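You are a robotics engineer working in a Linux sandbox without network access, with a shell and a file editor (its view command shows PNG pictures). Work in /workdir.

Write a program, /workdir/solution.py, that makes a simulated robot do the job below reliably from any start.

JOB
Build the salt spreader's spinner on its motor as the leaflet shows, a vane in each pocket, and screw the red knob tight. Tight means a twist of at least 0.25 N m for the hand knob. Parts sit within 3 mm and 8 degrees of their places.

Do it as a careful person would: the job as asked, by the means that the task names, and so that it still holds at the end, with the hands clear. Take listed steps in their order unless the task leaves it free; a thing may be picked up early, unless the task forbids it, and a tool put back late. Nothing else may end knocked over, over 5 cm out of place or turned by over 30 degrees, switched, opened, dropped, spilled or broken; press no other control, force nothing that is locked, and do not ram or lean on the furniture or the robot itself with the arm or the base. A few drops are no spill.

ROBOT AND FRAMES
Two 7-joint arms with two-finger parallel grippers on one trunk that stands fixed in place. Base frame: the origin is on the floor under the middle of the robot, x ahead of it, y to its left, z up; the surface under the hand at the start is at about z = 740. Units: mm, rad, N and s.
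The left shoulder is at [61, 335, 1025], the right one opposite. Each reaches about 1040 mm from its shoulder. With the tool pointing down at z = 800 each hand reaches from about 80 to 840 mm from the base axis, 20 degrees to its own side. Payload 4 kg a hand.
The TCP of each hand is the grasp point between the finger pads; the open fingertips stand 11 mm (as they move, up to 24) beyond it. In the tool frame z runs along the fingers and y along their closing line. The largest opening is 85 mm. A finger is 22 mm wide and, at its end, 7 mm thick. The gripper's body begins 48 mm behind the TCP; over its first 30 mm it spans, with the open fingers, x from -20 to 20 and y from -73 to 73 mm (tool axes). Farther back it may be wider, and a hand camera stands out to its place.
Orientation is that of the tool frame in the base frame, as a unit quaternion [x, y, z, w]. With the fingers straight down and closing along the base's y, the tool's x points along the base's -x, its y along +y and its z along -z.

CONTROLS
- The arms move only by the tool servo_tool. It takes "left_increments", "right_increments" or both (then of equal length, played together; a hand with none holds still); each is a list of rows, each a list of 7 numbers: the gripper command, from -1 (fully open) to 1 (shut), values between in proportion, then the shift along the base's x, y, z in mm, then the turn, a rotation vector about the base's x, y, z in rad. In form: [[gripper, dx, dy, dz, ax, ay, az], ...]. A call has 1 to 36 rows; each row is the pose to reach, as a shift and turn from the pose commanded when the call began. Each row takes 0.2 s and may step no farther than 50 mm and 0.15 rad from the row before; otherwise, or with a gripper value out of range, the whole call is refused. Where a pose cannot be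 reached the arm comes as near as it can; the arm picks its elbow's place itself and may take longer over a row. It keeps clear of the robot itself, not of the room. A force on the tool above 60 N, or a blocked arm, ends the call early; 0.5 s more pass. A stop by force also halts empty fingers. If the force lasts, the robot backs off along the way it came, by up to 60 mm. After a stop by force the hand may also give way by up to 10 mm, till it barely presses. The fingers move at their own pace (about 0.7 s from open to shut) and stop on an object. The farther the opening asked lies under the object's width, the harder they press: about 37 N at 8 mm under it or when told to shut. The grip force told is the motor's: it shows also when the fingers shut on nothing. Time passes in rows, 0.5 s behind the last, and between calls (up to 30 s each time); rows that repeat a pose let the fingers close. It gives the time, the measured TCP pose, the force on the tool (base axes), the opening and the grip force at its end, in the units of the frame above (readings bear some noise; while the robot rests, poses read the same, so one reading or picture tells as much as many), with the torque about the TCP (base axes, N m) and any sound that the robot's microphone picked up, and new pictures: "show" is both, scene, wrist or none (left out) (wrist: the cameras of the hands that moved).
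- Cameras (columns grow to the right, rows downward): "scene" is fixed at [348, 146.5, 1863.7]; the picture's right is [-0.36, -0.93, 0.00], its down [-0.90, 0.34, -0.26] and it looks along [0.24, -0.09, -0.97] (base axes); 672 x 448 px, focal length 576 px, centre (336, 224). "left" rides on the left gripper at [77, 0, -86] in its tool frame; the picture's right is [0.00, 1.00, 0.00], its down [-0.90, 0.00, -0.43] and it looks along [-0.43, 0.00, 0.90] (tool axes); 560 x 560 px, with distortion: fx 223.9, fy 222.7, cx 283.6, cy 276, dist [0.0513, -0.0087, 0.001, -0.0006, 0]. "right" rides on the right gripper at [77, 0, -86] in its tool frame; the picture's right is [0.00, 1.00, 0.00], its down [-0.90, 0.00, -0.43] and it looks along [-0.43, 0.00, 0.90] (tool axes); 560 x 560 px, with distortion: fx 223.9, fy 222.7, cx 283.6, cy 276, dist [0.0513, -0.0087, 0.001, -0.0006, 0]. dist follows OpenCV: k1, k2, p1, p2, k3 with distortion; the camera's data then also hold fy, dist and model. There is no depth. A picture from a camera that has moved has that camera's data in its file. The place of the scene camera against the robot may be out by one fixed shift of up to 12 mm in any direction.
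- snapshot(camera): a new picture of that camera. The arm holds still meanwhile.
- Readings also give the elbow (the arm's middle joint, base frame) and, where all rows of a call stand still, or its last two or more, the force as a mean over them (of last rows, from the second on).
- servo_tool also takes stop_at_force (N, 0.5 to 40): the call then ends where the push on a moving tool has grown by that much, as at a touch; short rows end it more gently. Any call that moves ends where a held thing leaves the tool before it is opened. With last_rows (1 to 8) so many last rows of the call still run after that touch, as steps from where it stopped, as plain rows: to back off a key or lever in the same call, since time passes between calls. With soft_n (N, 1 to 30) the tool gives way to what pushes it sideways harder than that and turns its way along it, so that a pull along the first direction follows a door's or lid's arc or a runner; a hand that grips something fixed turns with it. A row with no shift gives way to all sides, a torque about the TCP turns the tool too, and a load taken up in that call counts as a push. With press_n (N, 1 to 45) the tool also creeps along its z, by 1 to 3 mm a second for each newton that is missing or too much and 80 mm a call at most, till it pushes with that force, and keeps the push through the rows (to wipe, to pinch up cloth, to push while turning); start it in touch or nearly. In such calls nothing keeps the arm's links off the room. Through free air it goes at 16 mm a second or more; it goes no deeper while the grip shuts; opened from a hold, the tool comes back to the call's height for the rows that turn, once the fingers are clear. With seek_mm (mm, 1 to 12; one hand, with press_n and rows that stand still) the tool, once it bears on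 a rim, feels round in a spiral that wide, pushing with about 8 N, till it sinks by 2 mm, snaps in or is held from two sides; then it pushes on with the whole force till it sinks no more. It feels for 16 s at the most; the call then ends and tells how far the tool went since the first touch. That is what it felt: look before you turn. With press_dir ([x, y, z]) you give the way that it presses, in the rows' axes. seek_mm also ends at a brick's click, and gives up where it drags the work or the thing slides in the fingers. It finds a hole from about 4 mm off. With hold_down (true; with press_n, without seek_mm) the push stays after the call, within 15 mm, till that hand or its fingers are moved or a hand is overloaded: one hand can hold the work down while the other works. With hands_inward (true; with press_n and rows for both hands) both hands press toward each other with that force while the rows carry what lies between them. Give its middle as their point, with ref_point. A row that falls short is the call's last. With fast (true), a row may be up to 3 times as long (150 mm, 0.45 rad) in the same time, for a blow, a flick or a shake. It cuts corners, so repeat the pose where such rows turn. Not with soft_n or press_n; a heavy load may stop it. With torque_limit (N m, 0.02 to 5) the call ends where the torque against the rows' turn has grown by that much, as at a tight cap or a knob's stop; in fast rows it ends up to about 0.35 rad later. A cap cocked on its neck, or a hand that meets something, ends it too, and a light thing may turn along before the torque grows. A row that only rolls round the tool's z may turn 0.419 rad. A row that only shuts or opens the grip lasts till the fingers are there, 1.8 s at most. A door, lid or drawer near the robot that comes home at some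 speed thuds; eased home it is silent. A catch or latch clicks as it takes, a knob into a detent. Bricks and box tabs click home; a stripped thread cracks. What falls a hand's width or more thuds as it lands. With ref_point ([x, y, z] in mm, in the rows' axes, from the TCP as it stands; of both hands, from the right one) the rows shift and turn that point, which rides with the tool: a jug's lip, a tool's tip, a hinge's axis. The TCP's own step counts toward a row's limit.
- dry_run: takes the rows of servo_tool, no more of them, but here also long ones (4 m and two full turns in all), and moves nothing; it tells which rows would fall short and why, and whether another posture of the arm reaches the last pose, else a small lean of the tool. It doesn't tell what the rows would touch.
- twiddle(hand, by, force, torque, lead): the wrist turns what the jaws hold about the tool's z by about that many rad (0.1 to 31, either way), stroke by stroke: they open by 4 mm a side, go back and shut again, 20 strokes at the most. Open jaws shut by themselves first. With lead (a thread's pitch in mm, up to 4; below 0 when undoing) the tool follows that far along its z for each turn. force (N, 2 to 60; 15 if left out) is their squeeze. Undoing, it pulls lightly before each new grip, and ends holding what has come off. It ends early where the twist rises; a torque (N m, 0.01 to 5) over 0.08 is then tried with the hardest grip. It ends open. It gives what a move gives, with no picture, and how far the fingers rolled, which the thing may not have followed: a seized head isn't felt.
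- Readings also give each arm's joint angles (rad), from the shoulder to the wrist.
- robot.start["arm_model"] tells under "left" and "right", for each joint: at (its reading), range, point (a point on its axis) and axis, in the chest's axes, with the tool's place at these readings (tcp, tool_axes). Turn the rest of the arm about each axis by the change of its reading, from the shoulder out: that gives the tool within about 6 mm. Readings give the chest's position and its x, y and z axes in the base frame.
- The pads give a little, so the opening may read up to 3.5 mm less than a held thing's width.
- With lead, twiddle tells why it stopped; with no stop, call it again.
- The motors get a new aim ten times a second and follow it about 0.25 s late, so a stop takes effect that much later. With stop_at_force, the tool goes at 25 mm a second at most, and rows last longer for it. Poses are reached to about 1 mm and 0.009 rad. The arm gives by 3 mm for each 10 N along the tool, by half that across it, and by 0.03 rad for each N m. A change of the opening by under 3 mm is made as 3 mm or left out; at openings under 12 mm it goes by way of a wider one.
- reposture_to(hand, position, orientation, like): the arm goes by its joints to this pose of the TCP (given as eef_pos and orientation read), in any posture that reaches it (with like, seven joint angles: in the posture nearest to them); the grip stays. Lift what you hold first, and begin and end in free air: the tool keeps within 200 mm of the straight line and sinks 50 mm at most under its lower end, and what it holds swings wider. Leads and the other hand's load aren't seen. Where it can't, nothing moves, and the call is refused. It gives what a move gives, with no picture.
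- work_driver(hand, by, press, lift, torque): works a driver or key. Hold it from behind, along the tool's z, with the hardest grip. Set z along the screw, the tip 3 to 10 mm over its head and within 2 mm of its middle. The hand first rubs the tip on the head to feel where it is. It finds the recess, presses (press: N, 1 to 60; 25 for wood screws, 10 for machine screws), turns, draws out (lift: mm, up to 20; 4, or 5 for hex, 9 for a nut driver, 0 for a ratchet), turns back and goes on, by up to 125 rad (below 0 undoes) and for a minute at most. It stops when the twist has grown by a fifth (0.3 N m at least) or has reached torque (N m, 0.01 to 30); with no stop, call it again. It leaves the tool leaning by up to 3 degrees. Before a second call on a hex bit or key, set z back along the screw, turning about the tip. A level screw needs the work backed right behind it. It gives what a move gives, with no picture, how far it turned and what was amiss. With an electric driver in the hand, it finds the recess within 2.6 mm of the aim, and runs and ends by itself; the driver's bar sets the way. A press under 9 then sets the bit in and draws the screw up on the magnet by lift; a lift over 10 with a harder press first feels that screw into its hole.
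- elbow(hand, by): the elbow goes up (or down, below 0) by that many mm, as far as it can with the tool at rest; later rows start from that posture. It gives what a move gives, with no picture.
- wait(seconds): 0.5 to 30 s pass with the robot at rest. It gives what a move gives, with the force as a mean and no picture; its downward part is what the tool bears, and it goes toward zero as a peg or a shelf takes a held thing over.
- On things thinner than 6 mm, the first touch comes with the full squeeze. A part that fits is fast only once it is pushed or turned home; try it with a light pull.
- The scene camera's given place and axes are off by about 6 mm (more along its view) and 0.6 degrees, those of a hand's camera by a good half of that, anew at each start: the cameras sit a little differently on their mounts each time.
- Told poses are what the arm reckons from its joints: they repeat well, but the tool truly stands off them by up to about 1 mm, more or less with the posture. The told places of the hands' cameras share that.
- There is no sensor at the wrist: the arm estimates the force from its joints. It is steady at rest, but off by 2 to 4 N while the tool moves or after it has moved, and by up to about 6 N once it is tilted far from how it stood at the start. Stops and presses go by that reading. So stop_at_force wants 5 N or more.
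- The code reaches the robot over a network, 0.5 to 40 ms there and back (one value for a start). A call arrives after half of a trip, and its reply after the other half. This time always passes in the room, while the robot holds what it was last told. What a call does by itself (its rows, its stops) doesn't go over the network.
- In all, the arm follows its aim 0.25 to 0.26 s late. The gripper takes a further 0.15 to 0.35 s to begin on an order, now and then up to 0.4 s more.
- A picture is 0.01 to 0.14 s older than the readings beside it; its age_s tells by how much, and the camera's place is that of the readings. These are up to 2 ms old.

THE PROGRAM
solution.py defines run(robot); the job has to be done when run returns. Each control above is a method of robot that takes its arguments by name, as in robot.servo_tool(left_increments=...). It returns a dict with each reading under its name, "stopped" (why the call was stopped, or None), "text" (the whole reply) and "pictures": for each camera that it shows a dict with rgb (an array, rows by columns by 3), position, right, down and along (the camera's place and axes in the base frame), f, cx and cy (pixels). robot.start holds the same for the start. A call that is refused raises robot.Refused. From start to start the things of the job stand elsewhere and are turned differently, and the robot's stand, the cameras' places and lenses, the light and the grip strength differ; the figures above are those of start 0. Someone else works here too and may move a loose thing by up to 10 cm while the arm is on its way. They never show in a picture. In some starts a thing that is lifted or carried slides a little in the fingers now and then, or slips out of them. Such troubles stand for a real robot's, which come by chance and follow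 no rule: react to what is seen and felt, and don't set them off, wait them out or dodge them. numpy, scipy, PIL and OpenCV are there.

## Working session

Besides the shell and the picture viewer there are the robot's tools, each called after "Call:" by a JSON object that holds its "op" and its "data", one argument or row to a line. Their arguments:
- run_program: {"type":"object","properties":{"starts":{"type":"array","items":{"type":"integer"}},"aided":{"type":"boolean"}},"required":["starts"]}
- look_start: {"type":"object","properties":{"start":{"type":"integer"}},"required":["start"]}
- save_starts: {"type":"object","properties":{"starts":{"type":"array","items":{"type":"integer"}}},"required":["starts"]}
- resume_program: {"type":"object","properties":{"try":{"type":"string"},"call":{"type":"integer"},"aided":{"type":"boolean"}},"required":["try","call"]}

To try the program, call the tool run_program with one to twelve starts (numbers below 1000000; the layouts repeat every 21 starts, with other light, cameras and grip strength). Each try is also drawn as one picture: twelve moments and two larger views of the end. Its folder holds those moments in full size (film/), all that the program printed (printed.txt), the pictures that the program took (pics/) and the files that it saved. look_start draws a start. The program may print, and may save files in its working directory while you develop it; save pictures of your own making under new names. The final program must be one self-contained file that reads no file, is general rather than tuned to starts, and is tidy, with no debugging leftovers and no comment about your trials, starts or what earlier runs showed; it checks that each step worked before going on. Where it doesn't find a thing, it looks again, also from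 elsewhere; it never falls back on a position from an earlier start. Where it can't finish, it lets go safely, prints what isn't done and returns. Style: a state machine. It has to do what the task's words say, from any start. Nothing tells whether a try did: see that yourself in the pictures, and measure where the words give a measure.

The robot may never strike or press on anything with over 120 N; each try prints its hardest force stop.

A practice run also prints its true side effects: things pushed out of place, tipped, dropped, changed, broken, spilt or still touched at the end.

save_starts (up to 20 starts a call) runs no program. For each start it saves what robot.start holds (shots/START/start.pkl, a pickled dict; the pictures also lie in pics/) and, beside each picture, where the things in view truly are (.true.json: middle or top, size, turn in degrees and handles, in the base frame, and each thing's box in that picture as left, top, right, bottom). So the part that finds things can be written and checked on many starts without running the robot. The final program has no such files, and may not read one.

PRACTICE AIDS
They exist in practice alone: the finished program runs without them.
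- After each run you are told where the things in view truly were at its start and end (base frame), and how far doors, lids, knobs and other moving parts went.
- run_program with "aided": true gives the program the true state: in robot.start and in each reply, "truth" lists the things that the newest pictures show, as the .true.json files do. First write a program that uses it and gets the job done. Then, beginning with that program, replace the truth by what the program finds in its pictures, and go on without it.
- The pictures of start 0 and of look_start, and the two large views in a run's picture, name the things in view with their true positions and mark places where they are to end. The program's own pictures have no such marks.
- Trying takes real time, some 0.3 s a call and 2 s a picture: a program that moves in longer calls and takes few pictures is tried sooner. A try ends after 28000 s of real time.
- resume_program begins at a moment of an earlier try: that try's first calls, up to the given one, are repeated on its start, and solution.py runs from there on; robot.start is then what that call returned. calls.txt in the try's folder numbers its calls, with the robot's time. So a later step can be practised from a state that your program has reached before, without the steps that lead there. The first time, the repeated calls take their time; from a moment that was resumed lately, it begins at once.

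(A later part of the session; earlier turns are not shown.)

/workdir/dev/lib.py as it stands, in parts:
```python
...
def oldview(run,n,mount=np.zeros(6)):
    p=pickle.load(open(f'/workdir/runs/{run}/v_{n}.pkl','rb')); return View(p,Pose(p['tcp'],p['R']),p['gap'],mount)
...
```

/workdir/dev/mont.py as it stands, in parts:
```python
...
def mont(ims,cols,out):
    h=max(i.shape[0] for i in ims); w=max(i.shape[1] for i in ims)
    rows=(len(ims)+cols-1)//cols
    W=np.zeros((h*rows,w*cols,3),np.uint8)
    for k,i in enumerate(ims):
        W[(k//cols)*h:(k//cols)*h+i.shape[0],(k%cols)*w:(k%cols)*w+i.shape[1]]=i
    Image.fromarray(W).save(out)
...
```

```bash
cd /workdir; cat src/b_vision.py; cat src/d_hand.py
```

```text
# ---------------------------------------------------------------- pictures

class View:
    """One picture of a hand's camera, with the tool's pose and the fingers' gap beside it."""

    def __init__(self, picture, tool, gap, mount):
        self.rgb = picture["rgb"]
        self.image = cv2.GaussianBlur(self.rgb.astype(np.float32), (0, 0), 0.7)
        self.told = Pose(picture["position"], np.array([picture["right"], picture["down"], picture["along"]]).T)
        self.focal = np.array([picture["f"], picture.get("fy", picture["f"])])
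        self.centre = np.array([picture["cx"], picture["cy"]])
        self.lens = np.array(picture.get("dist", np.zeros(5)), float)
        self.tool, self.gap = tool, gap
        self.camera = self.told
        self.set_mount(mount)
        self._tensor = None

    def set_mount(self, mount):
        """Corrects the told camera by a shift and a turn in its own axes."""
        self.camera = self.told @ Pose(mount[:3], rot(mount[3:]))

    def project(self, points):
        q = self.camera.into(points)
        depth = np.maximum(q[..., 2], 1.0)
        x, y = np.clip(q[..., 0] / depth, -1.6, 1.6), np.clip(q[..., 1] / depth, -1.6, 1.6)
        k1, k2, p1, p2, k3 = self.lens
        r = x * x + y * y
        gain = 1 + r * (k1 + r * (k2 + r * k3))
        return self.centre + self.focal * np.stack([x * gain + 2 * p1 * x * y + p2 * (r + 2 * x * x),
                                                    y * gain + 2 * p2 * x * y + p1 * (r + 2 * y * y)], -1)

    def jacobian(self, points):
        """Pixels per mm of each point's shift, as (point, base axis, picture axis)."""
        here = self.project(points)
        return np.stack([self.project(points + 0.01 * axis) - here for axis in np.eye(3)], 1) / 0.01

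    def colours(self, pixels):
        grid = np.asarray(pixels, np.float32).reshape(-1, pixels.shape[-2], 2)
        values = cv2.remap(self.image, grid[..., 0], grid[..., 1], cv2.INTER_CUBIC, borderMode=cv2.BORDER_REPLICATE)
        return values.reshape(*pixels.shape[:-1], 3)

    def framed(self, points, border=6):
        pixels = self.project(points)
        return ((pixels > border) & (pixels < np.array(self.rgb.shape[1::-1]) - border)).all(axis=-1)

    def behind_hand(self, points):
        share = np.linspace(0, 0.85, 70)[None, :, None]
        eye, ends = self.tool.into(self.camera.t), self.tool.into(points)
        ends = eye + unit(ends - eye) * np.minimum(np.linalg.norm(ends - eye, axis=1), 150)[:, None]
        return in_hand_body(ends[:, None] * (1 - share) + eye * share, self.gap, 1.5).any(axis=1)

    def edge_strength(self, pixels, normals):
        """How much more the colour changes across than along the given edge directions."""
        if self._tensor is None:
            gx = cv2.Sobel(self.image, cv2.CV_32F, 1, 0) / 8
            gy = cv2.Sobel(self.image, cv2.CV_32F, 0, 1) / 8
            self._tensor = cv2.GaussianBlur(np.dstack([(gx * gx).sum(2), (gx * gy).sum(2), (gy * gy).sum(2)]),
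                                            (0, 0), 0.6)
        grid = pixels.astype(np.float32).reshape(-1, pixels.shape[-2], 2)
        s = cv2.remap(self._tensor, grid[..., 0], grid[..., 1], cv2.INTER_LINEAR).reshape(*pixels.shape[:-1], 3)
        a, b = normals[..., 0], normals[..., 1]
        across = np.maximum(s[..., 0] * a * a + 2 * s[..., 1] * a * b + s[..., 2] * b * b, 0)
        along = np.maximum(s[..., 0] + s[..., 2] - across, 0)
        return np.maximum(np.sqrt(across) - 1.5 * np.sqrt(along), 0)

    def nearest_edges(self, pixels, normals, reach):
        """For each pixel, the offset along its normal to the likeliest edge, and that edge's contrast."""
        offsets = np.arange(-reach - 1, reach + 1.01, 0.25)
        tangents = normals[:, ::-1] * [1, -1]
        across = pixels[:, None] + normals[:, None] * offsets[None, :, None]
        profile = np.mean([self.colours(across + k * tangents[:, None]) for k in (-1, 0, 1)], axis=0)
        slope = np.linalg.norm(profile[:, 4:] - profile[:, :-4], axis=2)
        offsets = offsets[3:-3]
        before, peak, after = slope[:, :-2], slope[:, 1:-1], slope[:, 2:]
        merit = np.where((peak >= after) & (peak > before), peak * np.exp(-0.85 * (offsets / reach) ** 2), 0)
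        row, best = np.arange(len(pixels)), merit.argmax(axis=1)
        a, b, c = before[row, best], peak[row, best], after[row, best]
        found = merit[row, best] > 0
        fine = 0.125 * (a - c) / np.minimum(a - 2 * b + c, -1e-6)
        return np.where(found, offsets[best] + fine, reach), np.where(found, b, 0)


class Thing:
    """A shape at a pose."""

    def __init__(self, kind, pose):
        self.kind, self.pose, self.shape = kind, pose, SHAPES[kind]
        self.score = 0.0


class Outline:
    """Edge samples of a thing (in its own frame) that a view can show."""

    def __init__(self, view, edges):
        self.view, self.edges = view, edges

    @classmethod
    def of(cls, view, thing, others=()):
        edges, outer = thing.shape.seen_from(thing.pose.into(view.camera.t))
        points = thing.pose.out(edges[:, :3])
        keep = view.framed(points) & ~view.behind_hand(points)
        toward = unit(view.camera.t - points)
        for other in others:
            if other is not thing:
                keep &= ~hides(other, points, toward)
        # An inner edge that runs close beside another one can't be told from it.
        pixels, normals = cls(view, edges).drawn(thing.pose)
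        apart = pixels[None] - pixels[:, None]
        across = np.abs(np.einsum("ijk,ik->ij", apart, normals))
        close = (np.linalg.norm(apart, axis=2) < 2.0 + 1.1 * view.focal[0] / np.linalg.norm(view.camera.t - thing.pose.t))
        beside = close & (across > 0.35) & (np.abs(normals @ normals.T) > 0.9)
        beside &= np.linalg.norm(edges[None, :, :3] - edges[:, None, :3], axis=2) > 2.6
        keep &= outer | ~beside.any(axis=1)
        keep &= np.abs((toward * (edges[:, 3:] @ thing.pose.R.T)).sum(axis=1)) < 0.97
        return cls(view, edges[keep])

    def drawn(self, pose):
        points = pose.out(self.edges[:, :3])
        pixels = self.view.project(points)
        tangents = unit(self.view.project(points + 0.05 * self.edges[:, 3:] @ pose.R.T) - pixels)
        return pixels, tangents[:, ::-1] * [1, -1]

    def measure(self, pose, reach):
        """Offsets to the picture's edges, their weights, and how a shift and turn of the thing changes them."""
        pixels, normals = self.drawn(pose)
        points = pose.out(self.edges[:, :3])
        offsets, contrast = self.view.nearest_edges(pixels, normals, reach)
        weights = np.clip((contrast - 2.5) / 12, 0, 1)
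        slope = np.einsum("ijk,ik->ij", self.view.jacobian(points), normals)
        return offsets, weights, slope, points

    def support(self, pose):
        """The share of the samples at which the picture has an edge."""
        if len(self.edges) < 8:
            return 0.0
        pixels, normals = self.drawn(pose)
        offsets, contrast = self.view.nearest_edges(pixels, normals, 2.0)
        aligned = self.view.edge_strength(pixels + normals * offsets[:, None], normals) > 0.8
        return float(np.mean((np.abs(offsets) < 1.0) & (contrast > 3.0) & aligned))


def hides(thing, points, toward):
    """Whether the thing stands on the rays that leave the points."""
    middle = thing.pose.out([0, 0, thing.shape.height / 2])
    bound = np.hypot(thing.shape.radius, thing.shape.height / 2)
    along = ((middle - points) * toward).sum(axis=1)
    near = (np.linalg.norm(points + along[:, None] * toward - middle, axis=1) < bound) & (along > -bound)
    hidden = np.zeros(len(points), bool)
    if near.any():
        steps = np.maximum(along[near, None] + np.arange(-bound, bound, 2.0)[None], 2.0)
        samples = points[near, None] + toward[near, None] * steps[..., None]
        hidden[near] = thing.shape.inside(thing.pose.into(samples), 0.1).any(axis=1)
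    return hidden


EDGE_NOISE = 0.5        # pixels
ON_TABLE = np.array([30, 30, 1.0, 1e-4, 1e-4, 1.0])


def robust(offsets, weights, reach):
    return weights / (1 + (offsets / max(reach / 3, 0.45)) ** 2) / EDGE_NOISE ** 2


def refine(view, thing, spread, others=(), reaches=(3, 2, 2, 1.5, 1.5), axes=np.eye(3)):
    """Moves the thing onto the picture's edges. spread is how far it may shift and turn in the given axes."""
    total = np.zeros(6)
    outline = None
    for index, reach in enumerate(reaches):
        if index % 3 == 0:
            outline = Outline.of(view, thing, others)
        if len(outline.edges) < 12:
            thing.score = 0.0
            return thing
        offsets, weights, slope, points = outline.measure(thing.pose, reach)
        middle = thing.pose.out([0, 0, thing.shape.height / 2])
        J = np.c_[slope @ axes, np.cross(points - middle, slope) @ axes]
        if thing.shape.period is None:
            J[:, 3:] -= np.outer(J[:, 3:] @ axes.T @ thing.pose.R[:, 2], axes.T @ thing.pose.R[:, 2])
        step = np.zeros(6)
        for _ in range(3):
            w = robust(offsets - J @ step, weights, reach)
            step = np.linalg.solve(J.T @ (J * w[:, None]) + np.diag(spread ** -2.0),
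                                   J.T @ (w * offsets) - total / spread ** 2)
        total += step
        turn = rot(axes @ step[3:])
        thing.pose = Pose(middle + axes @ step[:3] + turn @ (thing.pose.t - middle), turn @ thing.pose.R)
    thing.score = outline.support(thing.pose)
    return thing


def place_roughly(view, thing, span, yaws=(0.0,), others=(), stride=1.0):
    """Slides and turns the thing on its level, by up to span mm, to where its edges fit best."""
    best = (-1.0, thing.pose)
    middle = thing.pose.out([0, 0, thing.shape.height / 2])
    per_mm = view.jacobian(middle[None])[0, :2]
    step = stride / np.linalg.norm(per_mm, axis=1).max()
    grid = np.arange(-span, span + step / 2, step)
    shifts = np.array(list(itertools.product(grid, grid)))
    for yaw in yaws:
        trial = Thing(thing.kind, Pose(thing.pose.t, rot_z(yaw) @ thing.pose.R))
        outline = Outline.of(view, trial, others)
        if len(outline.edges) < 12:
            continue
        pixels, normals = outline.drawn(trial.pose)
        rates = view.jacobian(trial.pose.out(outline.edges[:, :3]))[:, :2]
        moved = pixels[None] + np.einsum("sa,nap->snp", shifts, rates)
        strength = view.edge_strength(moved, normals[None])
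        merit = (strength / (strength + 4.0)).mean(axis=1)
        if merit.max() > best[0]:
            best = (merit.max(), trial.pose.shifted([*shifts[merit.argmax()], 0]))
    thing.score, thing.pose = best
    return thing


MOUNT_SPREAD = np.array([4, 4, 7, 0.007, 0.007, 0.007])
ARM_SPREAD = np.array([0.35, 0.35, 0.35, 0.0008, 0.0008, 0.0008])


def calibrate(mount, views, sightings=(), reaches=(3, 2, 2, 1.5, 1.5)):
    """Fits the camera's mount to its own finger pads and to things seen from several sides.

    sightings are (view, thing) pairs; the things' poses are refined as well.
    """
    things = list({id(thing): thing for _, thing in sightings}.values())
    first_thing = 6 + 6 * len(views)
    spread = np.concatenate([MOUNT_SPREAD] + [ARM_SPREAD] * len(views) + [ON_TABLE] * len(things))
    x = np.concatenate([mount, np.zeros(len(spread) - 6)])
    starts = [thing.pose for thing in things]

    def posed(thing, view):
        i, j = things.index(thing), 6 + 6 * views.index(view)
        d = x[first_thing + 6 * i:][:6]
        pose = Pose(starts[i].t + d[:3], rot(d[3:]) @ starts[i].R)
        arm_error = rot(x[j + 3:j + 6])
        return pose, Pose(view.tool.t + x[j:j + 3] + arm_error @ (pose.t - view.tool.t), arm_error @ pose.R)

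    for reach in reaches:
        rows, offsets, weights = [], [], []
        for view, thing in [(view, None) for view in views] + list(sightings):
            view.set_mount(x[:6])
            if thing is None:
                pose, outline = view.tool, Outline(view, pad_edges(view.gap))
            else:
                thing.pose, pose = posed(thing, view)
                outline = Outline.of(view, thing, things)
            if len(outline.edges) < 12:
                continue
            offset, weight, slope, points = outline.measure(pose, reach)
            J = np.zeros((len(offset), len(x)))
            J[:, :3] = -slope @ view.told.R
            J[:, 3:6] = -np.cross(points - view.camera.t, slope) @ view.told.R
            if thing is None:
                weight = weight / len(views)
            else:
                i, j = first_thing + 6 * things.index(thing), 6 + 6 * views.index(view)
                J[:, j:j + 6] = np.c_[slope, np.cross(points - view.tool.t, slope)]
                J[:, i:i + 6] = np.c_[slope, np.cross(points - pose.t, slope)]
                weight = weight * min(1.0, 60 / len(offset))
            rows.append(J), offsets.append(offset), weights.append(weight)
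        J, offsets, weights = np.vstack(rows), np.concatenate(offsets), np.concatenate(weights)
        step = np.zeros(len(x))
        for _ in range(3):
            w = robust(offsets - J @ step, weights, reach)
            step = np.linalg.solve(J.T @ (J * w[:, None]) + np.diag(spread ** -2.0),
                                   J.T @ (w * offsets) - x / spread ** 2)
        x += step
    for view in views:
        view.set_mount(x[:6])
    for view, thing in sightings:
        thing.pose = posed(thing, view)[0]
    calibrate.last = x, np.median(np.abs(offsets - J @ step)) * 1.48
    return x[:6]


def mount_from_pads(view):
    """A first estimate of the camera's mount, from where the finger pads show."""
    outline = Outline(view, pad_edges(view.gap))
    view.set_mount(np.zeros(6))
    pixels, normals = outline.drawn(view.tool)
    rates = np.einsum("nap,ab->nbp", view.jacobian(view.tool.out(outline.edges[:, :3])), -view.told.R)
    shifts = np.array(list(itertools.product(np.arange(-9, 9.1, 0.75), np.arange(-9, 9.1, 0.75),
                                             np.arange(-15, 15.1, 1.5))))
    strength = view.edge_strength(pixels[None] + np.einsum("sa,nap->snp", shifts, rates), normals[None])
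    best = shifts[(strength / (strength + 10.0)).mean(axis=1).argmax()]
    return calibrate(np.r_[best, 0, 0, 0], [view])


# ---------------------------------------------------------------- the hands

MAX_GAP = 85.0
WRIST_BACK = 309.5      # from the TCP back to the wrist's middle
SHOULDERS = {"left": np.array([60.0, 333.0, 1025.0]), "right": np.array([60.0, -333.0, 1025.0])}


class Stance:
    """Where a hand is to be: the TCP, the camera side's heading (not wrapped) and the fingers' lean."""

    def __init__(self, t, heading, lean):
        self.t, self.heading, self.lean = np.array(t, float), heading, lean

    @property
    def pose(self):
        return Pose(self.t, tool_axes(self.heading, self.lean))

    def shifted(self, by):
        return Stance(self.t + by, self.heading, self.lean)

    def raised(self, by):
        return self.shifted(UP * by)

    def toward(self, other, share):
        return Stance(self.t + share * (other.t - self.t), self.heading + share * (other.heading - self.heading),
                      self.lean + share * (other.lean - self.lean))


class Hand:
    """One arm with its gripper and camera."""

    def __init__(self, robot, side):
        self.robot, self.side = robot, side
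        self.sign = 1 if side == "right" else -1
        self.heading = self.sign * PI
        self.grip = -1.0
        self.mount = np.zeros(6)
        self.read(robot.start)

    def read(self, reply):
        side = self.side
        self.reply = reply
        self.pose = Pose(reply[side + "_eef_pos"], Rotation.from_quat(reply[side + "_orientation"]).as_matrix())
        self.force = np.array(reply[side + "_ft_force"], float)
        self.gap = float(reply[side + "_finger_gap"])
        self.joints = np.array(reply[side + "_joint angles"], float)
        closing = self.pose.R[:, 1]
        self.heading += wrap(np.arctan2(closing[0], -closing[1]) - self.heading)
        return reply

    @property
    def stance(self):
        return Stance(self.pose.t, self.heading, float(np.arctan2(self.pose.R[2, 0], -self.pose.R[2, 2])))

    def row(self, pose):
        return [self.grip, *map(float, pose.t - self.pose.t), *map(float, rot_vector(pose.R @ self.pose.R.T))]

    def send(self, rows, **options):
        return self.read(self.robot.servo_tool(**{self.side + "_increments": rows}, **options))

    def steps(self, stances, pace):
        """The way through these stances, cut into rows of at most pace mm."""
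        way, last = [], self.stance
        for stance in stances:
            turn = np.hypot(stance.heading - last.heading, stance.lean - last.lean)
            count = int(max(1, np.ceil(np.linalg.norm(stance.t - last.t) / pace), np.ceil(turn / 0.125)))
            way += [last.toward(stance, (i + 1) / count) for i in range(count)]
            last = stance
        return way

    def move(self, *stances, pace=40.0, **options):
        """Moves through the stances. Returns why it was stopped, or None."""
        way = self.steps(stances, pace)
        while way:
            turned = np.abs([stance.heading - self.heading for stance in way[:34]])
            count = int(np.argmax(np.append(turned, PI) > 2.6))
            part, way = way[:count], way[count:]
            rows = [self.row(stance.pose) for stance in part]
            stopped = self.send(rows + ([] if way else rows[-1:]), **options)["stopped"]
            if stopped:
                return stopped
        return None

    def settle(self, stance, within=0.25, tries=4):
        """Takes out the small error that a move leaves."""
        for _ in range(tries):
            error = self.row(stance.pose)
            if np.linalg.norm(error[1:3]) < within and np.linalg.norm(error[4:]) < 0.005:
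                break
            self.send([error, error])

    def set_gap(self, gap):
        self.grip = float(np.clip(1 - 2 * gap / MAX_GAP, -1, 1))
        self.send([[self.grip, 0, 0, 0, 0, 0, 0]] * 2)

    def look(self):
        picture = self.robot.snapshot(camera=self.side)["pictures"][self.side]
        return View(picture, self.pose, self.gap, self.mount)


def looking_at(point, distance, heading, lean):
    """The stance from which the hand's camera looks straight at the point."""
    axes = tool_axes(heading, lean)
    return Stance(np.asarray(point) - axes @ (distance * CAMERA_ALONG + CAMERA_PLACE), heading, lean)


CAMERA_PLACE, CAMERA_ALONG = np.array([77.0, 0.0, -86.0]), np.array([-0.43, 0.0, 0.903])

# For each part: the width between the pads, and the band of its height that they may cover.
GRIPS = {"seal": (42, 1.5, 10), "hub": (52, 2, 20), "disc": (35.6, 11, 24), "vane": (11.4, 8, 28),
         "cone": (58, 2, 15.5), "agitator": (32, 5, 18), "washer": (34, 1.3, 8), "knob": (38, 8, 28)}


def grasp_stance(thing, heading, lean):
    """The stance in which the pads cover the part's band, their lower corner at the band's foot."""
    width, low, high = GRIPS[thing.kind]
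    axes = tool_axes(heading, lean)
    middle, slope = (high - low) / 2, np.tan(max(lean, 1e-3))
    ahead = (min(middle / slope, 2 * PAD_HALF / np.cos(lean) - middle * slope) - middle * slope) / 2
    corner = thing.pose.t + UP * low - ahead * np.array([np.cos(heading), np.sin(heading), 0])
    return Stance(corner - axes @ [-PAD_HALF, 0, fingertip(width)], heading, lean)
```

```bash
cd /workdir; cat dev/lib.py dev/mont.py dev/rec.py dev/x1.py dev/kin.py
```

```text
import glob,pickle,json,sys,time
for f in sorted(glob.glob('/workdir/src/[a-y]_*.py')): exec(compile(open(f).read(),f,'exec'))
from mont import *
np.set_printoptions(precision=2,suppress=True,linewidth=170)
def oldview(run,n,mount=np.zeros(6)):
    p=pickle.load(open(f'/workdir/runs/{run}/v_{n}.pkl','rb')); return View(p,Pose(p['tcp'],p['R']),p['gap'],mount)
def startview(s,h):
    S=pickle.load(open(f'/workdir/shots/{s}/start.pkl','rb'))
    return View(S['pictures'][h],Pose(S[h+'_eef_pos'],Rotation.from_quat(S[h+'_orientation']).as_matrix()),S[h+'_finger_gap'],np.zeros(6))
def overlay(v,thing,others=(),size=320,pad=8,gamma=.8,text=None):
    o=Outline.of(v,thing,others); uv=o.drawn(thing.pose)[0] if len(o.edges) else v.project(thing.pose.t[None])
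    c=(uv.max(0)+uv.min(0))/2; r=np.ptp(uv,axis=0).max()/2+pad; s=size/2/r
    im=crop(v.rgb,c[0],c[1],r+.01,s,gamma)[:size,:size].copy()
    for u in uv: cv2.circle(im,tuple(int(round(a*4)) for a in (u-c+r)*s),4,(0,255,0),-1,cv2.LINE_AA,2)
    if text: cv2.putText(im,text,(3,14),0,.45,(255,255,0),1)
    return im
def fm(m): return f'{m[:3]} {np.degrees(m[3:6])}'
import sys,pickle,numpy as np,cv2
from PIL import Image
def mont(ims,cols,out):
    h=max(i.shape[0] for i in ims); w=max(i.shape[1] for i in ims)
    rows=(len(ims)+cols-1)//cols
    W=np.zeros((h*rows,w*cols,3),np.uint8)
    for k,i in enumerate(ims):
        W[(k//cols)*h:(k//cols)*h+i.shape[0],(k%cols)*w:(k%cols)*w+i.shape[1]]=i
    Image.fromarray(W).save(out)
def crop(rgb,cx,cy,r,s,gamma=1.):
    M=np.array([[s,0,-(cx-r)*s],[0,s,-(cy-r)*s]],float)
    o=cv2.warpAffine(rgb,M,(int(2*r*s),int(2*r*s)),flags=cv2.INTER_CUBIC)
    return (255*(o/255.)**gamma).astype(np.uint8)


import pickle as _pk
np.set_printoptions(precision=2,suppress=True,linewidth=200)
_n=[0]
def _rec(self):
    r=self.robot.snapshot(camera=self.side); p=dict(r['pictures'][self.side])
    v=View(p,self.pose,self.gap,self.mount); _n[0]+=1; v.n=_n[0]
    p.update(tcp=v.tool.t,R=v.tool.R,gap=v.gap,mount=self.mount,truth=r.get('truth'),side=self.side)
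    _pk.dump(p,open(f'v_{_n[0]:03d}.pkl','wb')); return v
Hand.look=_rec
NAMES=dict(seal='seal',hub='hub',disc='disc',vane='vane',cone='cone',agitator='agitator',washer='washer',knob='knob')
def tr(robot,k):
    return [Thing(k,upright(t['centre'][0],t['centre'][1],740,np.radians(t['yaw']))) for t in robot.start['truth'] if k in t['name']]
def st(h,msg):
    t=[l for l in h.reply['text'].split('\n') if not any(w in l for w in ('_eef','_orien','_ft_','_wrist','_finger','_grasp','_joint','_elbow','chest','allow a turn'))]
    print(msg,h.pose.t,'F',h.force,'gap',h.gap,h.reply[h.side+'_grasp_force'],'q',h.joints,t)
def cal(h,motor,poses):
    V=[]
    for hd,ln,d in poses:
        h.move(looking_at(motor.pose.out([0,0,100]),d,hd,ln)); V.append(h.look())
    m=mount_from_pads(V[0]); h.mount=calibrate(m,V,[(v,motor) for v in V],(8,6,4,3,2,2,1.5,1.5))
    print('mount',h.mount[:3],np.degrees(h.mount[3:]),motor.pose.t,motor.pose.yaw,calibrate.last[1])
def pick(h,t,hd,ln,via=900):
    g=grasp_stance(t,hd,ln); w=GRIPS[t.kind][0]
    h.set_gap(min(85,w+30))
    a=h.stance; h.move(Stance([*a.t[:2],max(a.t[2],via)],a.heading,a.lean),Stance([*g.t[:2],via],hd,ln),g.raised(50)); v=h.look()
    p0=t.pose; refine(v,t,ON_TABLE,reaches=(5,3,2,2,1.5,1.5)); print(t.kind,'view',v.n,t.pose.t-p0.t,np.degrees(t.pose.yaw-p0.yaw),t.score)
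    t.pose.t[2]=740
    if t.kind in('vane','agitator','knob'): hd+=t.pose.yaw-p0.yaw
    g=grasp_stance(t,hd,ln); h.set_gap(w+14); h.move(g.raised(8)); h.move(g,stop_at_force=10); h.settle(g); st(h,'at'); print('  err',h.pose.t-g.t)
    h.set_gap(0); st(h,'shut'); held=h.pose.inverse()@t.pose; held.t[1]=0
    h.move(h.stance.raised(45)); st(h,'lifted')
    return held
IN_HAND=np.array([4,1,4,0.02,0.06,0.06])
def inhand(h,t,held):
    v=h.look(); t.pose=h.pose@held; p0=t.pose
    refine(v,t,IN_HAND,reaches=(5,3,2,2,1.5,1.5),axes=h.pose.R); n=h.pose.inverse()@t.pose
    print(' inhand',v.n,n.t-held.t,np.degrees(rot_vector(n.R@held.R.T)),t.score)
    return n
def stance_for(held,target,hd,ln):
    # tool stance with given lean that brings the held part to the target
    R=tool_axes(hd,ln); return Stance(target-R@held.t,hd,ln)
def put(h,t,held,motor,seat,hd):
    ln=h.stance.lean
    if t.shape.period:
        yaw=Pose((0,0,0),tool_axes(hd,ln)@held.R).yaw; hd+=wrap(motor.pose.yaw-yaw,t.shape.period)
    S=lambda z: stance_for(held,motor.pose.out([0,0,z]),hd,ln)
    a=h.stance; top=S(STUD_TOP+15)
    h.move(Stance([*a.t[:2],top.t[2]],a.heading,ln),top); st(h,'hover')
    held2=inhand(h,t,held)
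    h.move(S(SHAFT_TOP+4),stop_at_force=8); h.settle(S(SHAFT_TOP+4)); st(h,'above'); h.look()
    for z in [SHAFT_TOP-2,SHAFT_TOP-8,(SHAFT_TOP-8+seat)/2,seat-3]:
        if z<seat-3: continue
        s=h.move(S(z),stop_at_force=12,pace=5); st(h,f'z{z} foot {(h.pose@held).t-motor.pose.t}')
        if s: break
    h.look(); h.set_gap(GRIPS[t.kind][0]+12); st(h,'open'); h.move(h.stance.raised(max(40,STUD_TOP+20-seat))); h.look()
def run(robot):
    R=Hand(robot,'right'); L=Hand(robot,'left')
    L.move(Stance([380,380,1000],-PI,0))
    motor=Thing('motor',upright(660,0,740))
    R.move(Stance([500,-150,1000],2.5,0.2))
    cal(R,motor,[(3.0,-0.3,260),(1.6,0.1,260),(0,0.3,250),(0,0.58,210),(1.57,0.58,210)])
    s=R.stance
    for d in [0.3,0.3,0.5,-0.5,-0.3,1,-1]:
        for ax in (0,):
            p=R.pose.t.copy(); R.send([[R.grip,d,0,0,0,0,0]]*2); print('small',d,R.pose.t-p)
    for i in range(5):
        R.send([R.row(s.shifted([3,3,-3]).pose)]*2); print('iter',R.pose.t-s.t-[3,3,-3],np.array(R.row(s.pose)[4:])*1000)
    for k,seat in [('seal',41),('hub',51)]:
        t=tr(robot,k)[0]; held=pick(R,t,PI/2,0.58,920); put(R,t,held,motor,seat,PI/2)
    R.move(Stance([500,-250,950],PI/2,0.3))
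    mL=Thing('motor',upright(660,0,740))
    L.move(Stance([500,150,1000],-2.5,0.2))
    cal(L,mL,[(-3.0,-0.3,260),(-1.6,0.1,260),(0,0.3,250),(0,0.5,210),(-1.57,0.5,210)])
    t=tr(robot,'knob')[0]; held=pick(L,t,t.pose.yaw+PI/6+PI/3*0,0.2,930)
    g=stance_for(held,np.array([450,100,740.5]),L.heading,0.2); L.move(g.raised(45),g.raised(5)); L.move(g,stop_at_force=8); st(L,'down'); L.set_gap(55); L.move(g.raised(60)); L.look()
    t=tr(robot,'disc')[0]; held=pick(L,t,-1.0,0.47,900); put(L,t,held,mL,71,-1.0)
    L.move(Stance([450,300,1000],-1.5,0.2)); L.look()
import numpy as np,pickle
from scipy.spatial.transform import Rotation as Rot
def fk(m,q):
    R=np.eye(3); t=np.zeros(3); P=[];A=[]
    for a,p,d in zip(np.array(m['axis']),np.array(m['point']),np.array(q)-m['at']):
        P.append(R@p+t);A.append(R@a)
        Q=Rot.from_rotvec(a/np.linalg.norm(a)*d).as_matrix()
        t=t+R@(p-Q@p); R=R@Q
    return R@m['tcp']+t+[0,0,1025], R@np.array(m['tool_axes']).T, np.array(P)+[0,0,1025],np.array(A)
```

```bash
cd /workdir; cat runs/006_start15/printed.txt | cut -c1-260; ls runs/006_start15; cat shots/0/pics/000_left.true.json | head -80; ls shots/0 shots/0/pics
```

```text
mount [-0.35  3.16 -6.99] [0.26 0.06 0.13] [661.05   0.83 739.07] 0.0004738748790914557 0.4221734378966017
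small 0.3 [ 0.1 -0.1  0.2]
small 0.3 [1.3 0.1 0. ]
small 0.5 [-0.1 -0.1  0. ]
small -0.5 [0.  0.1 0. ]
small -0.3 [-0.8  0.  -0.2]
small 1 [ 1.1  0.3 -0.3]
small -1 [-1.3 -0.1  0.4]
iter [ 0.3 -0.3 -1. ] [0.01 1.91 0.  ]
iter [-0.1  0.6  0.4] [-0.01 -7.03  0.3 ]
iter [ 0.  -0.5  0.7] [0.01 1.91 0.  ]
iter [-0.1  0.7 -0.4] [ 0.  -0.8 -0.8]
iter [-0.1 -0.5 -0.4] [0.01 1.91 0.  ]
seal view 6 [-0.36  1.26 -2.  ] -0.00016426961385158267 0.956989247311828
at [ 592.7 -168.8  766.2] F [-1.2  1.1 -1.4] gap 56.4 0.1 q [-0.58  1.36 -1.23  1.51  0.83  0.86  0.98] ['time: 38.5']
  err [ 0.06 -0.23  0.08]
shut [ 593.1 -168.7  766.5] F [-0.6  0.5  2.1] gap 35.1 44.0 q [-0.59  1.35 -1.22  1.52  0.83  0.85  0.97] ['time: 40.5', 'left_mean force: [0.43, 1.42, 0.4]', 'right_mean force: [-0.77, 0.71, 0.67]']
lifted [ 592.8 -168.4  811.1] F [ 0.6  2.8 -2.3] gap 35.1 44.0 q [-0.59  1.29 -1.27  1.51  0.77  0.91  0.96] ['time: 41.6']
hover [660.4  -3.8 937. ] F [-0.8  1.8 -0.5] gap 35.1 44.2 q [-0.15  1.18 -1.3   0.99  0.67  1.17  0.88] ['time: 44.2']
 inhand 7 [ 3.72 -0.02 -3.38] [ 0.18 -7.83  0.53] 0.7571428571428571
above [660.7  -3.6 910. ] F [-0.2  1.8  0. ] gap 41.6 44.9 q [-0.16  1.22 -1.3   1.02  0.7   1.13  0.87] ['time: 50.2']
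z138.0 foot [  0.04  -0.63 138.24] [661.2  -4.8 903.8] F [ 0.   2.4 -0.8] gap 41.6 44.5 q [-0.16  1.23 -1.29  1.03  0.7   1.12  0.87] ['time: 51.3']
z132.0 foot [ -0.13  -0.29 130.95] [660.7  -4.5 896.5] F [-0.2  2.7 -0.4] gap 41.6 45.1 q [-0.17  1.23 -1.28  1.06  0.71  1.09  0.86] ['time: 52.4']
z86.5 foot [-0.1  -0.09 86.54] [661.1  -4.3 852.1] F [ 0.   1.6 -1.5] gap 41.6 45.1 q [-0.17  1.29 -1.25  1.08  0.72  1.03  0.89] ['time: 54.9']
z38 foot [ 0.07  0.13 45.03] [660.9  -4.  810.6] F [-3.6  0.4  8.8] gap 41.6 44.7 q [-0.18  1.35 -1.23  1.12  0.78  0.96  0.88] ['time: 57.6']
open [660.8  -4.  810.5] F [-0.3  2.2 -0.8] gap 54.3 0.1 q [-0.18  1.34 -1.23  1.12  0.78  0.95  0.88] ['time: 59.4', 'left_mean force: [-0.79, 0.71, 0.26]', 'right_mean force: [-0.26, 2.33, -0.36]']
hub view 11 [-0.42  0.66 -2.24] -0.17024559752254256 0.9905660377358491
at [ 465.2 -143.4  765.3] F [ 0.1  1.9 -2.1] gap 66.4 0.1 q [-0.62  1.19 -1.1   1.98  0.94  0.5   0.69] ['time: 72.6']
  err [ 0.62 -0.05  0.04]
shut [ 464.5 -143.   765.6] F [-0.4  2.3 -0.7] gap 52.1 44.5 q [-0.63  1.19 -1.1   1.98  0.94  0.5   0.69] ['time: 74.4', 'left_mean force: [0.72, 0.81, 2.52]', 'right_mean force: [-0.26, 2.17, -0.88]']
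lifted [ 464.3 -142.9  810.4] F [ 0.2  2.2 -2.6] gap 52.1 44.7 q [-0.67  1.13 -1.2   1.98  0.85  0.58  0.71] ['time: 75.5']
hover [659.   -4.1 936.6] F [ 2.   2.  -2.2] gap 52.1 44.4 q [-0.19  1.   -1.13  1.31  0.71  0.8   0.34] ['time: 78.2']
 inhand 12 [-1.87  0.11  3.13] [-1.72  1.04 -2.01] 0.9347826086956522
above [658.7  -5.2 907.7] F [ 0.3  1.8 -2.6] gap 52.1 44.9 q [-0.2   1.03 -1.1   1.35  0.73  0.73  0.33] ['time: 83.7']
z138.0 foot [ -0.37   0.7  138.99] [658.5  -3.5 903.7] F [ 1.4  2.  -2.3] gap 52.1 44.4 q [-0.18  1.04 -1.09  1.34  0.73  0.74  0.33] ['time: 84.8']
z132.0 foot [ -0.06  -0.33 131.26] [658.6  -4.8 895.9] F [-0.2  2.7 -1.7] gap 52.1 44.7 q [-0.19  1.04 -1.08  1.36  0.74  0.7   0.33] ['time: 85.9']
z91.5 foot [-0.03 -0.08 92.04] [658.8  -4.5 856.7] F [-1.2  2.5 -2.5] gap 52.1 44.6 q [-0.18  1.09 -1.03  1.39  0.76  0.63  0.32] ['time: 88.2']
z48 foot [ 0.06 -0.29 55.85] [658.7  -4.7 820.5] F [ 0.2  1.6 -0.4] gap 52.1 44.7 q [-0.17  1.13 -0.98  1.42  0.79  0.55  0.31] ['time: 91.0', "stopped in row 10 (right hand): the force on the tool changed by as much as was asked; the commanded pose now lies o
open [658.7  -4.7 820.5] F [ 0.7  2.  -1.4] gap 64.8 0.0 q [-0.17  1.13 -0.98  1.42  0.79  0.55  0.31] ['time: 92.5', 'left_mean force: [-0.48, 0.54, 2.02]', 'right_mean force: [0.57, 1.99, -1.32]']
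mount [ 2.78 -0.25 -0.87] [ 0.02 -0.1  -0.09] [658.94   0.43 739.66] -0.0032571236475020635 0.31264201356583315
knob view 21 [-0.78  0.34  0.18] 0.4751390485737985 0.8807339449541285
at [578.1  34.9 773.3] F [-0.8  2.1  2.1] gap 52.4 0.0 q [ 0.13  0.96 -0.61  1.48  0.62  0.7   0.07] ['time: 123.4']
  err [0.46 0.09 0.83]
shut [578.1  34.8 772.5] F [-0.8  1.   1.3] gap 41.3 44.1 q [ 0.13  0.96 -0.61  1.48  0.62  0.7   0.07] ['time: 125.2', 'left_mean force: [-0.77, 1.23, 1.27]', 'right_mean force: [1.48, 2.23, -1.94]']
lifted [577.8  35.4 817.7] F [-0.1  2.1 -0.4] gap 41.3 44.3 q [ 0.11  0.9  -0.65  1.45  0.58  0.79  0.1 ] ['time: 126.3']
down [449.2 102.1 773.3] F [1.  0.5 0.4] gap 41.3 44.9 q [ 0.1   0.73 -0.52  2.    0.7   0.37 -0.12] ['time: 128.9']
disc view 23 [-0.55 -0.04  0.07] 0.10319064752857987 1.0
at [577.6 293.5 776.4] F [ 0.1  2.7 -0.7] gap 49.7 0.2 q [-0.69  0.98 -0.82  1.83  0.59  0.4   0.68] ['time: 140.7']
  err [ 0.05  0.03 -0.1 ]
shut [577.6 293.6 776.5] F [-0.5  2.5  0.7] gap 35.9 45.1 q [-0.69  0.98 -0.83  1.83  0.59  0.4   0.68] ['time: 142.2', 'left_mean force: [0.07, 3.07, 0.37]', 'right_mean force: [0.75, 1.44, -1.1]']
lifted [578.1 293.6 821.8] F [ 0.9  2.7 -0.5] gap 35.9 45.3 q [-0.73  0.91 -0.91  1.8   0.53  0.51  0.69] ['time: 143.3']
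hover [658.3   5.1 948.1] F [-0.3  2.8 -0.8] gap 35.9 44.8 q [-0.06  1.06 -1.06  0.95  0.51  1.2   0.89] ['time: 146.5']
 inhand 24 [0.4  0.1  0.44] [-0.16 -0.26 -0.08] 0.9809523809523809
above [659.4   5.1 920.6] F [ 0.8  4.2 -3.6] gap 35.9 45.1 q [-0.05  1.09 -1.04  0.96  0.52  1.16  0.9 ] ['time: 152.4']
z138.0 foot [ -0.41   0.12 138.05] [658.3   6.1 914.2] F [ 0.3  3.  -1.7] gap 35.9 45.3 q [-0.07  1.09 -1.04  1.    0.52  1.13  0.89] ['time: 153.5']
z132.0 foot [  0.08  -0.08 131.65] [658.9   5.9 907.8] F [ 0.2  3.7 -2.5] gap 35.9 44.8 q [-0.07  1.1  -1.04  1.    0.52  1.12  0.89] ['time: 154.6']
z101.5 foot [  0.14   0.19 100.51] [659.    5.9 876.7] F [ 0.3  2.8 -2.8] gap 35.9 44.7 q [-0.07  1.13 -1.01  1.03  0.53  1.07  0.9 ] ['time: 156.7']
z68 foot [ 0.34 -0.12 75.13] [659.2   5.7 851.3] F [-0.4  3.5  6.3] gap 35.9 44.9 q [-0.07  1.16 -1.    1.06  0.54  1.02  0.91] ['time: 158.8']
open [659.1   5.8 851.4] F [ 1.9  2.6 -0.6] gap 48.1 0.1 q [-0.07  1.16 -1.    1.06  0.54  1.02  0.91] ['time: 160.6', 'left_mean force: [1.92, 2.65, -0.95]', 'right_mean force: [-0.52, 1.39, -0.26]']
calls.txt
film
film.png
pics
printed.txt
solution.py
v_001.pkl
v_002.pkl
v_003.pkl
v_004.pkl
v_005.pkl
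v_006.pkl
v_007.pkl
v_008.pkl
v_009.pkl
v_010.pkl
v_011.pkl
v_012.pkl
v_013.pkl
v_014.pkl
v_015.pkl
v_016.pkl
v_017.pkl
v_018.pkl
v_019.pkl
v_020.pkl
v_021.pkl
v_022.pkl
v_023.pkl
v_024.pkl
v_025.pkl
v_026.pkl
v_027.pkl
v_028.pkl
{"time_s": 0.0, "things": [{"name": "shaft seal", "centre": [540.0, -212.0, 745.0], "size": [42.0, 42.0, 10.0], "yaw": -90.0, "tilt": 0, "foot_top_z": [740.0, 750.0], "box": [127, 246, 150, 266]}, {"name": "drive hub", "centre": [450.0, -138.0, 750.0], "size": [52.0, 52.0, 20.0], "yaw": -112.0, "tilt": 0, "foot_top_z": [740.0, 760.0], "box": [145, 200, 179, 229]}, {"name": "spinner disc", "centre": [619.0, 302.0, 752.0], "size": [199.0, 199.0, 24.0], "yaw": -44.0, "tilt": 0, "foot_top_z": [740.0, 764.0], "box": [327, 246, 417, 324]}, {"name": "spinner vane", "centre": [722.0, -110.0, 754.0], "size": [69.0, 14.0, 28.0], "yaw": 28.0, "tilt": 0, "foot_top_z": [740.0, 768.0], "box": [190, 312, 197, 324]}, {"name": "spinner vane", "centre": [769.0, -190.0, 754.0], "size": [69.0, 14.0, 28.0], "yaw": -25.0, "tilt": 0, "foot_top_z": [740.0, 768.0], "box": [163, 328, 178, 351]}, {"name": "spinner vane", "centre": [646.0, -241.0, 754.0], "size": [69.0, 14.0, 28.0], "yaw": 20.0, "tilt": 0, "foot_top_z": [740.0, 768.0], "box": [124, 285, 151, 312]}, {"name": "spinner vane", "centre": [716.0, -359.0, 754.0], "size": [69.0, 14.0, 28.0], "yaw": 0.0, "tilt": 0, "foot_top_z": [740.0, 768.0], "box": [83, 310, 106, 338]}, {"name": "clamp cone", "centre": [505.0, -331.0, 757.0], "size": [58.0, 58.0, 34.0], "yaw": -76.0, "tilt": 0, "foot_top_z": [740.0, 774.0], "box": [50, 226, 91, 256]}, {"name": "salt agitator", "centre": [629.0, -92.0, 749.0], "size": [59.0, 59.0, 18.0], "yaw": -54.0, "tilt": 0, "foot_top_z": [740.0, 758.0], "box": [191, 283, 211, 302]}, {"name":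 "thrust washer", "centre": [766.0, -266.0, 744.0], "size": [34.0, 34.0, 8.0], "yaw": -81.0, "tilt": 0, "foot_top_z": [740.0, 748.0], "box": [134, 333, 149, 345]}, {"name": "hand knob", "centre": [459.0, 15.0, 755.0], "size": [42.0, 42.0, 31.0], "yaw": -121.0, "tilt": 0, "foot_top_z": [740.0, 771.0], "box": [229, 209, 251, 232]}]}shots/0:
pics
start.pkl

shots/0/pics:
000_left.json
000_left.png
000_left.true.json
000_right.json
000_right.png
000_right.true.json
000_scene.json
000_scene.png
000_scene.true.json
```

View /workdir/start0/pics/000_scene.png

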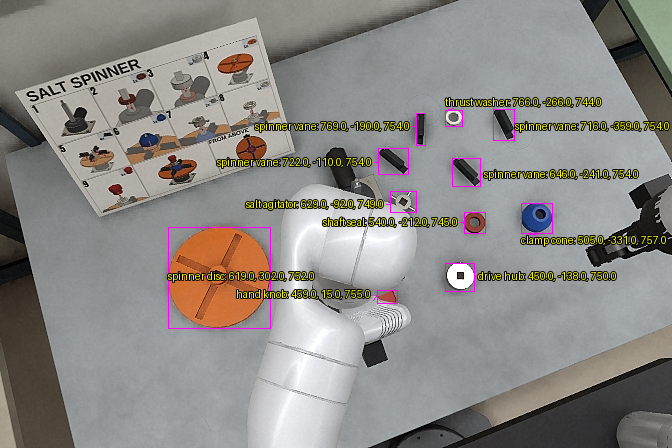

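```bash
cd /workdir/dev; cat > t2.py <<'E'
from lib import *
ims=[oldview('006_start15',f'{n:03d}').rgb for n in (1,3,6,8,14,21,23,25,28)]
mont(ims,3,'/tmp/m.png')
E
python t2.py
```

```text
(no output)
```

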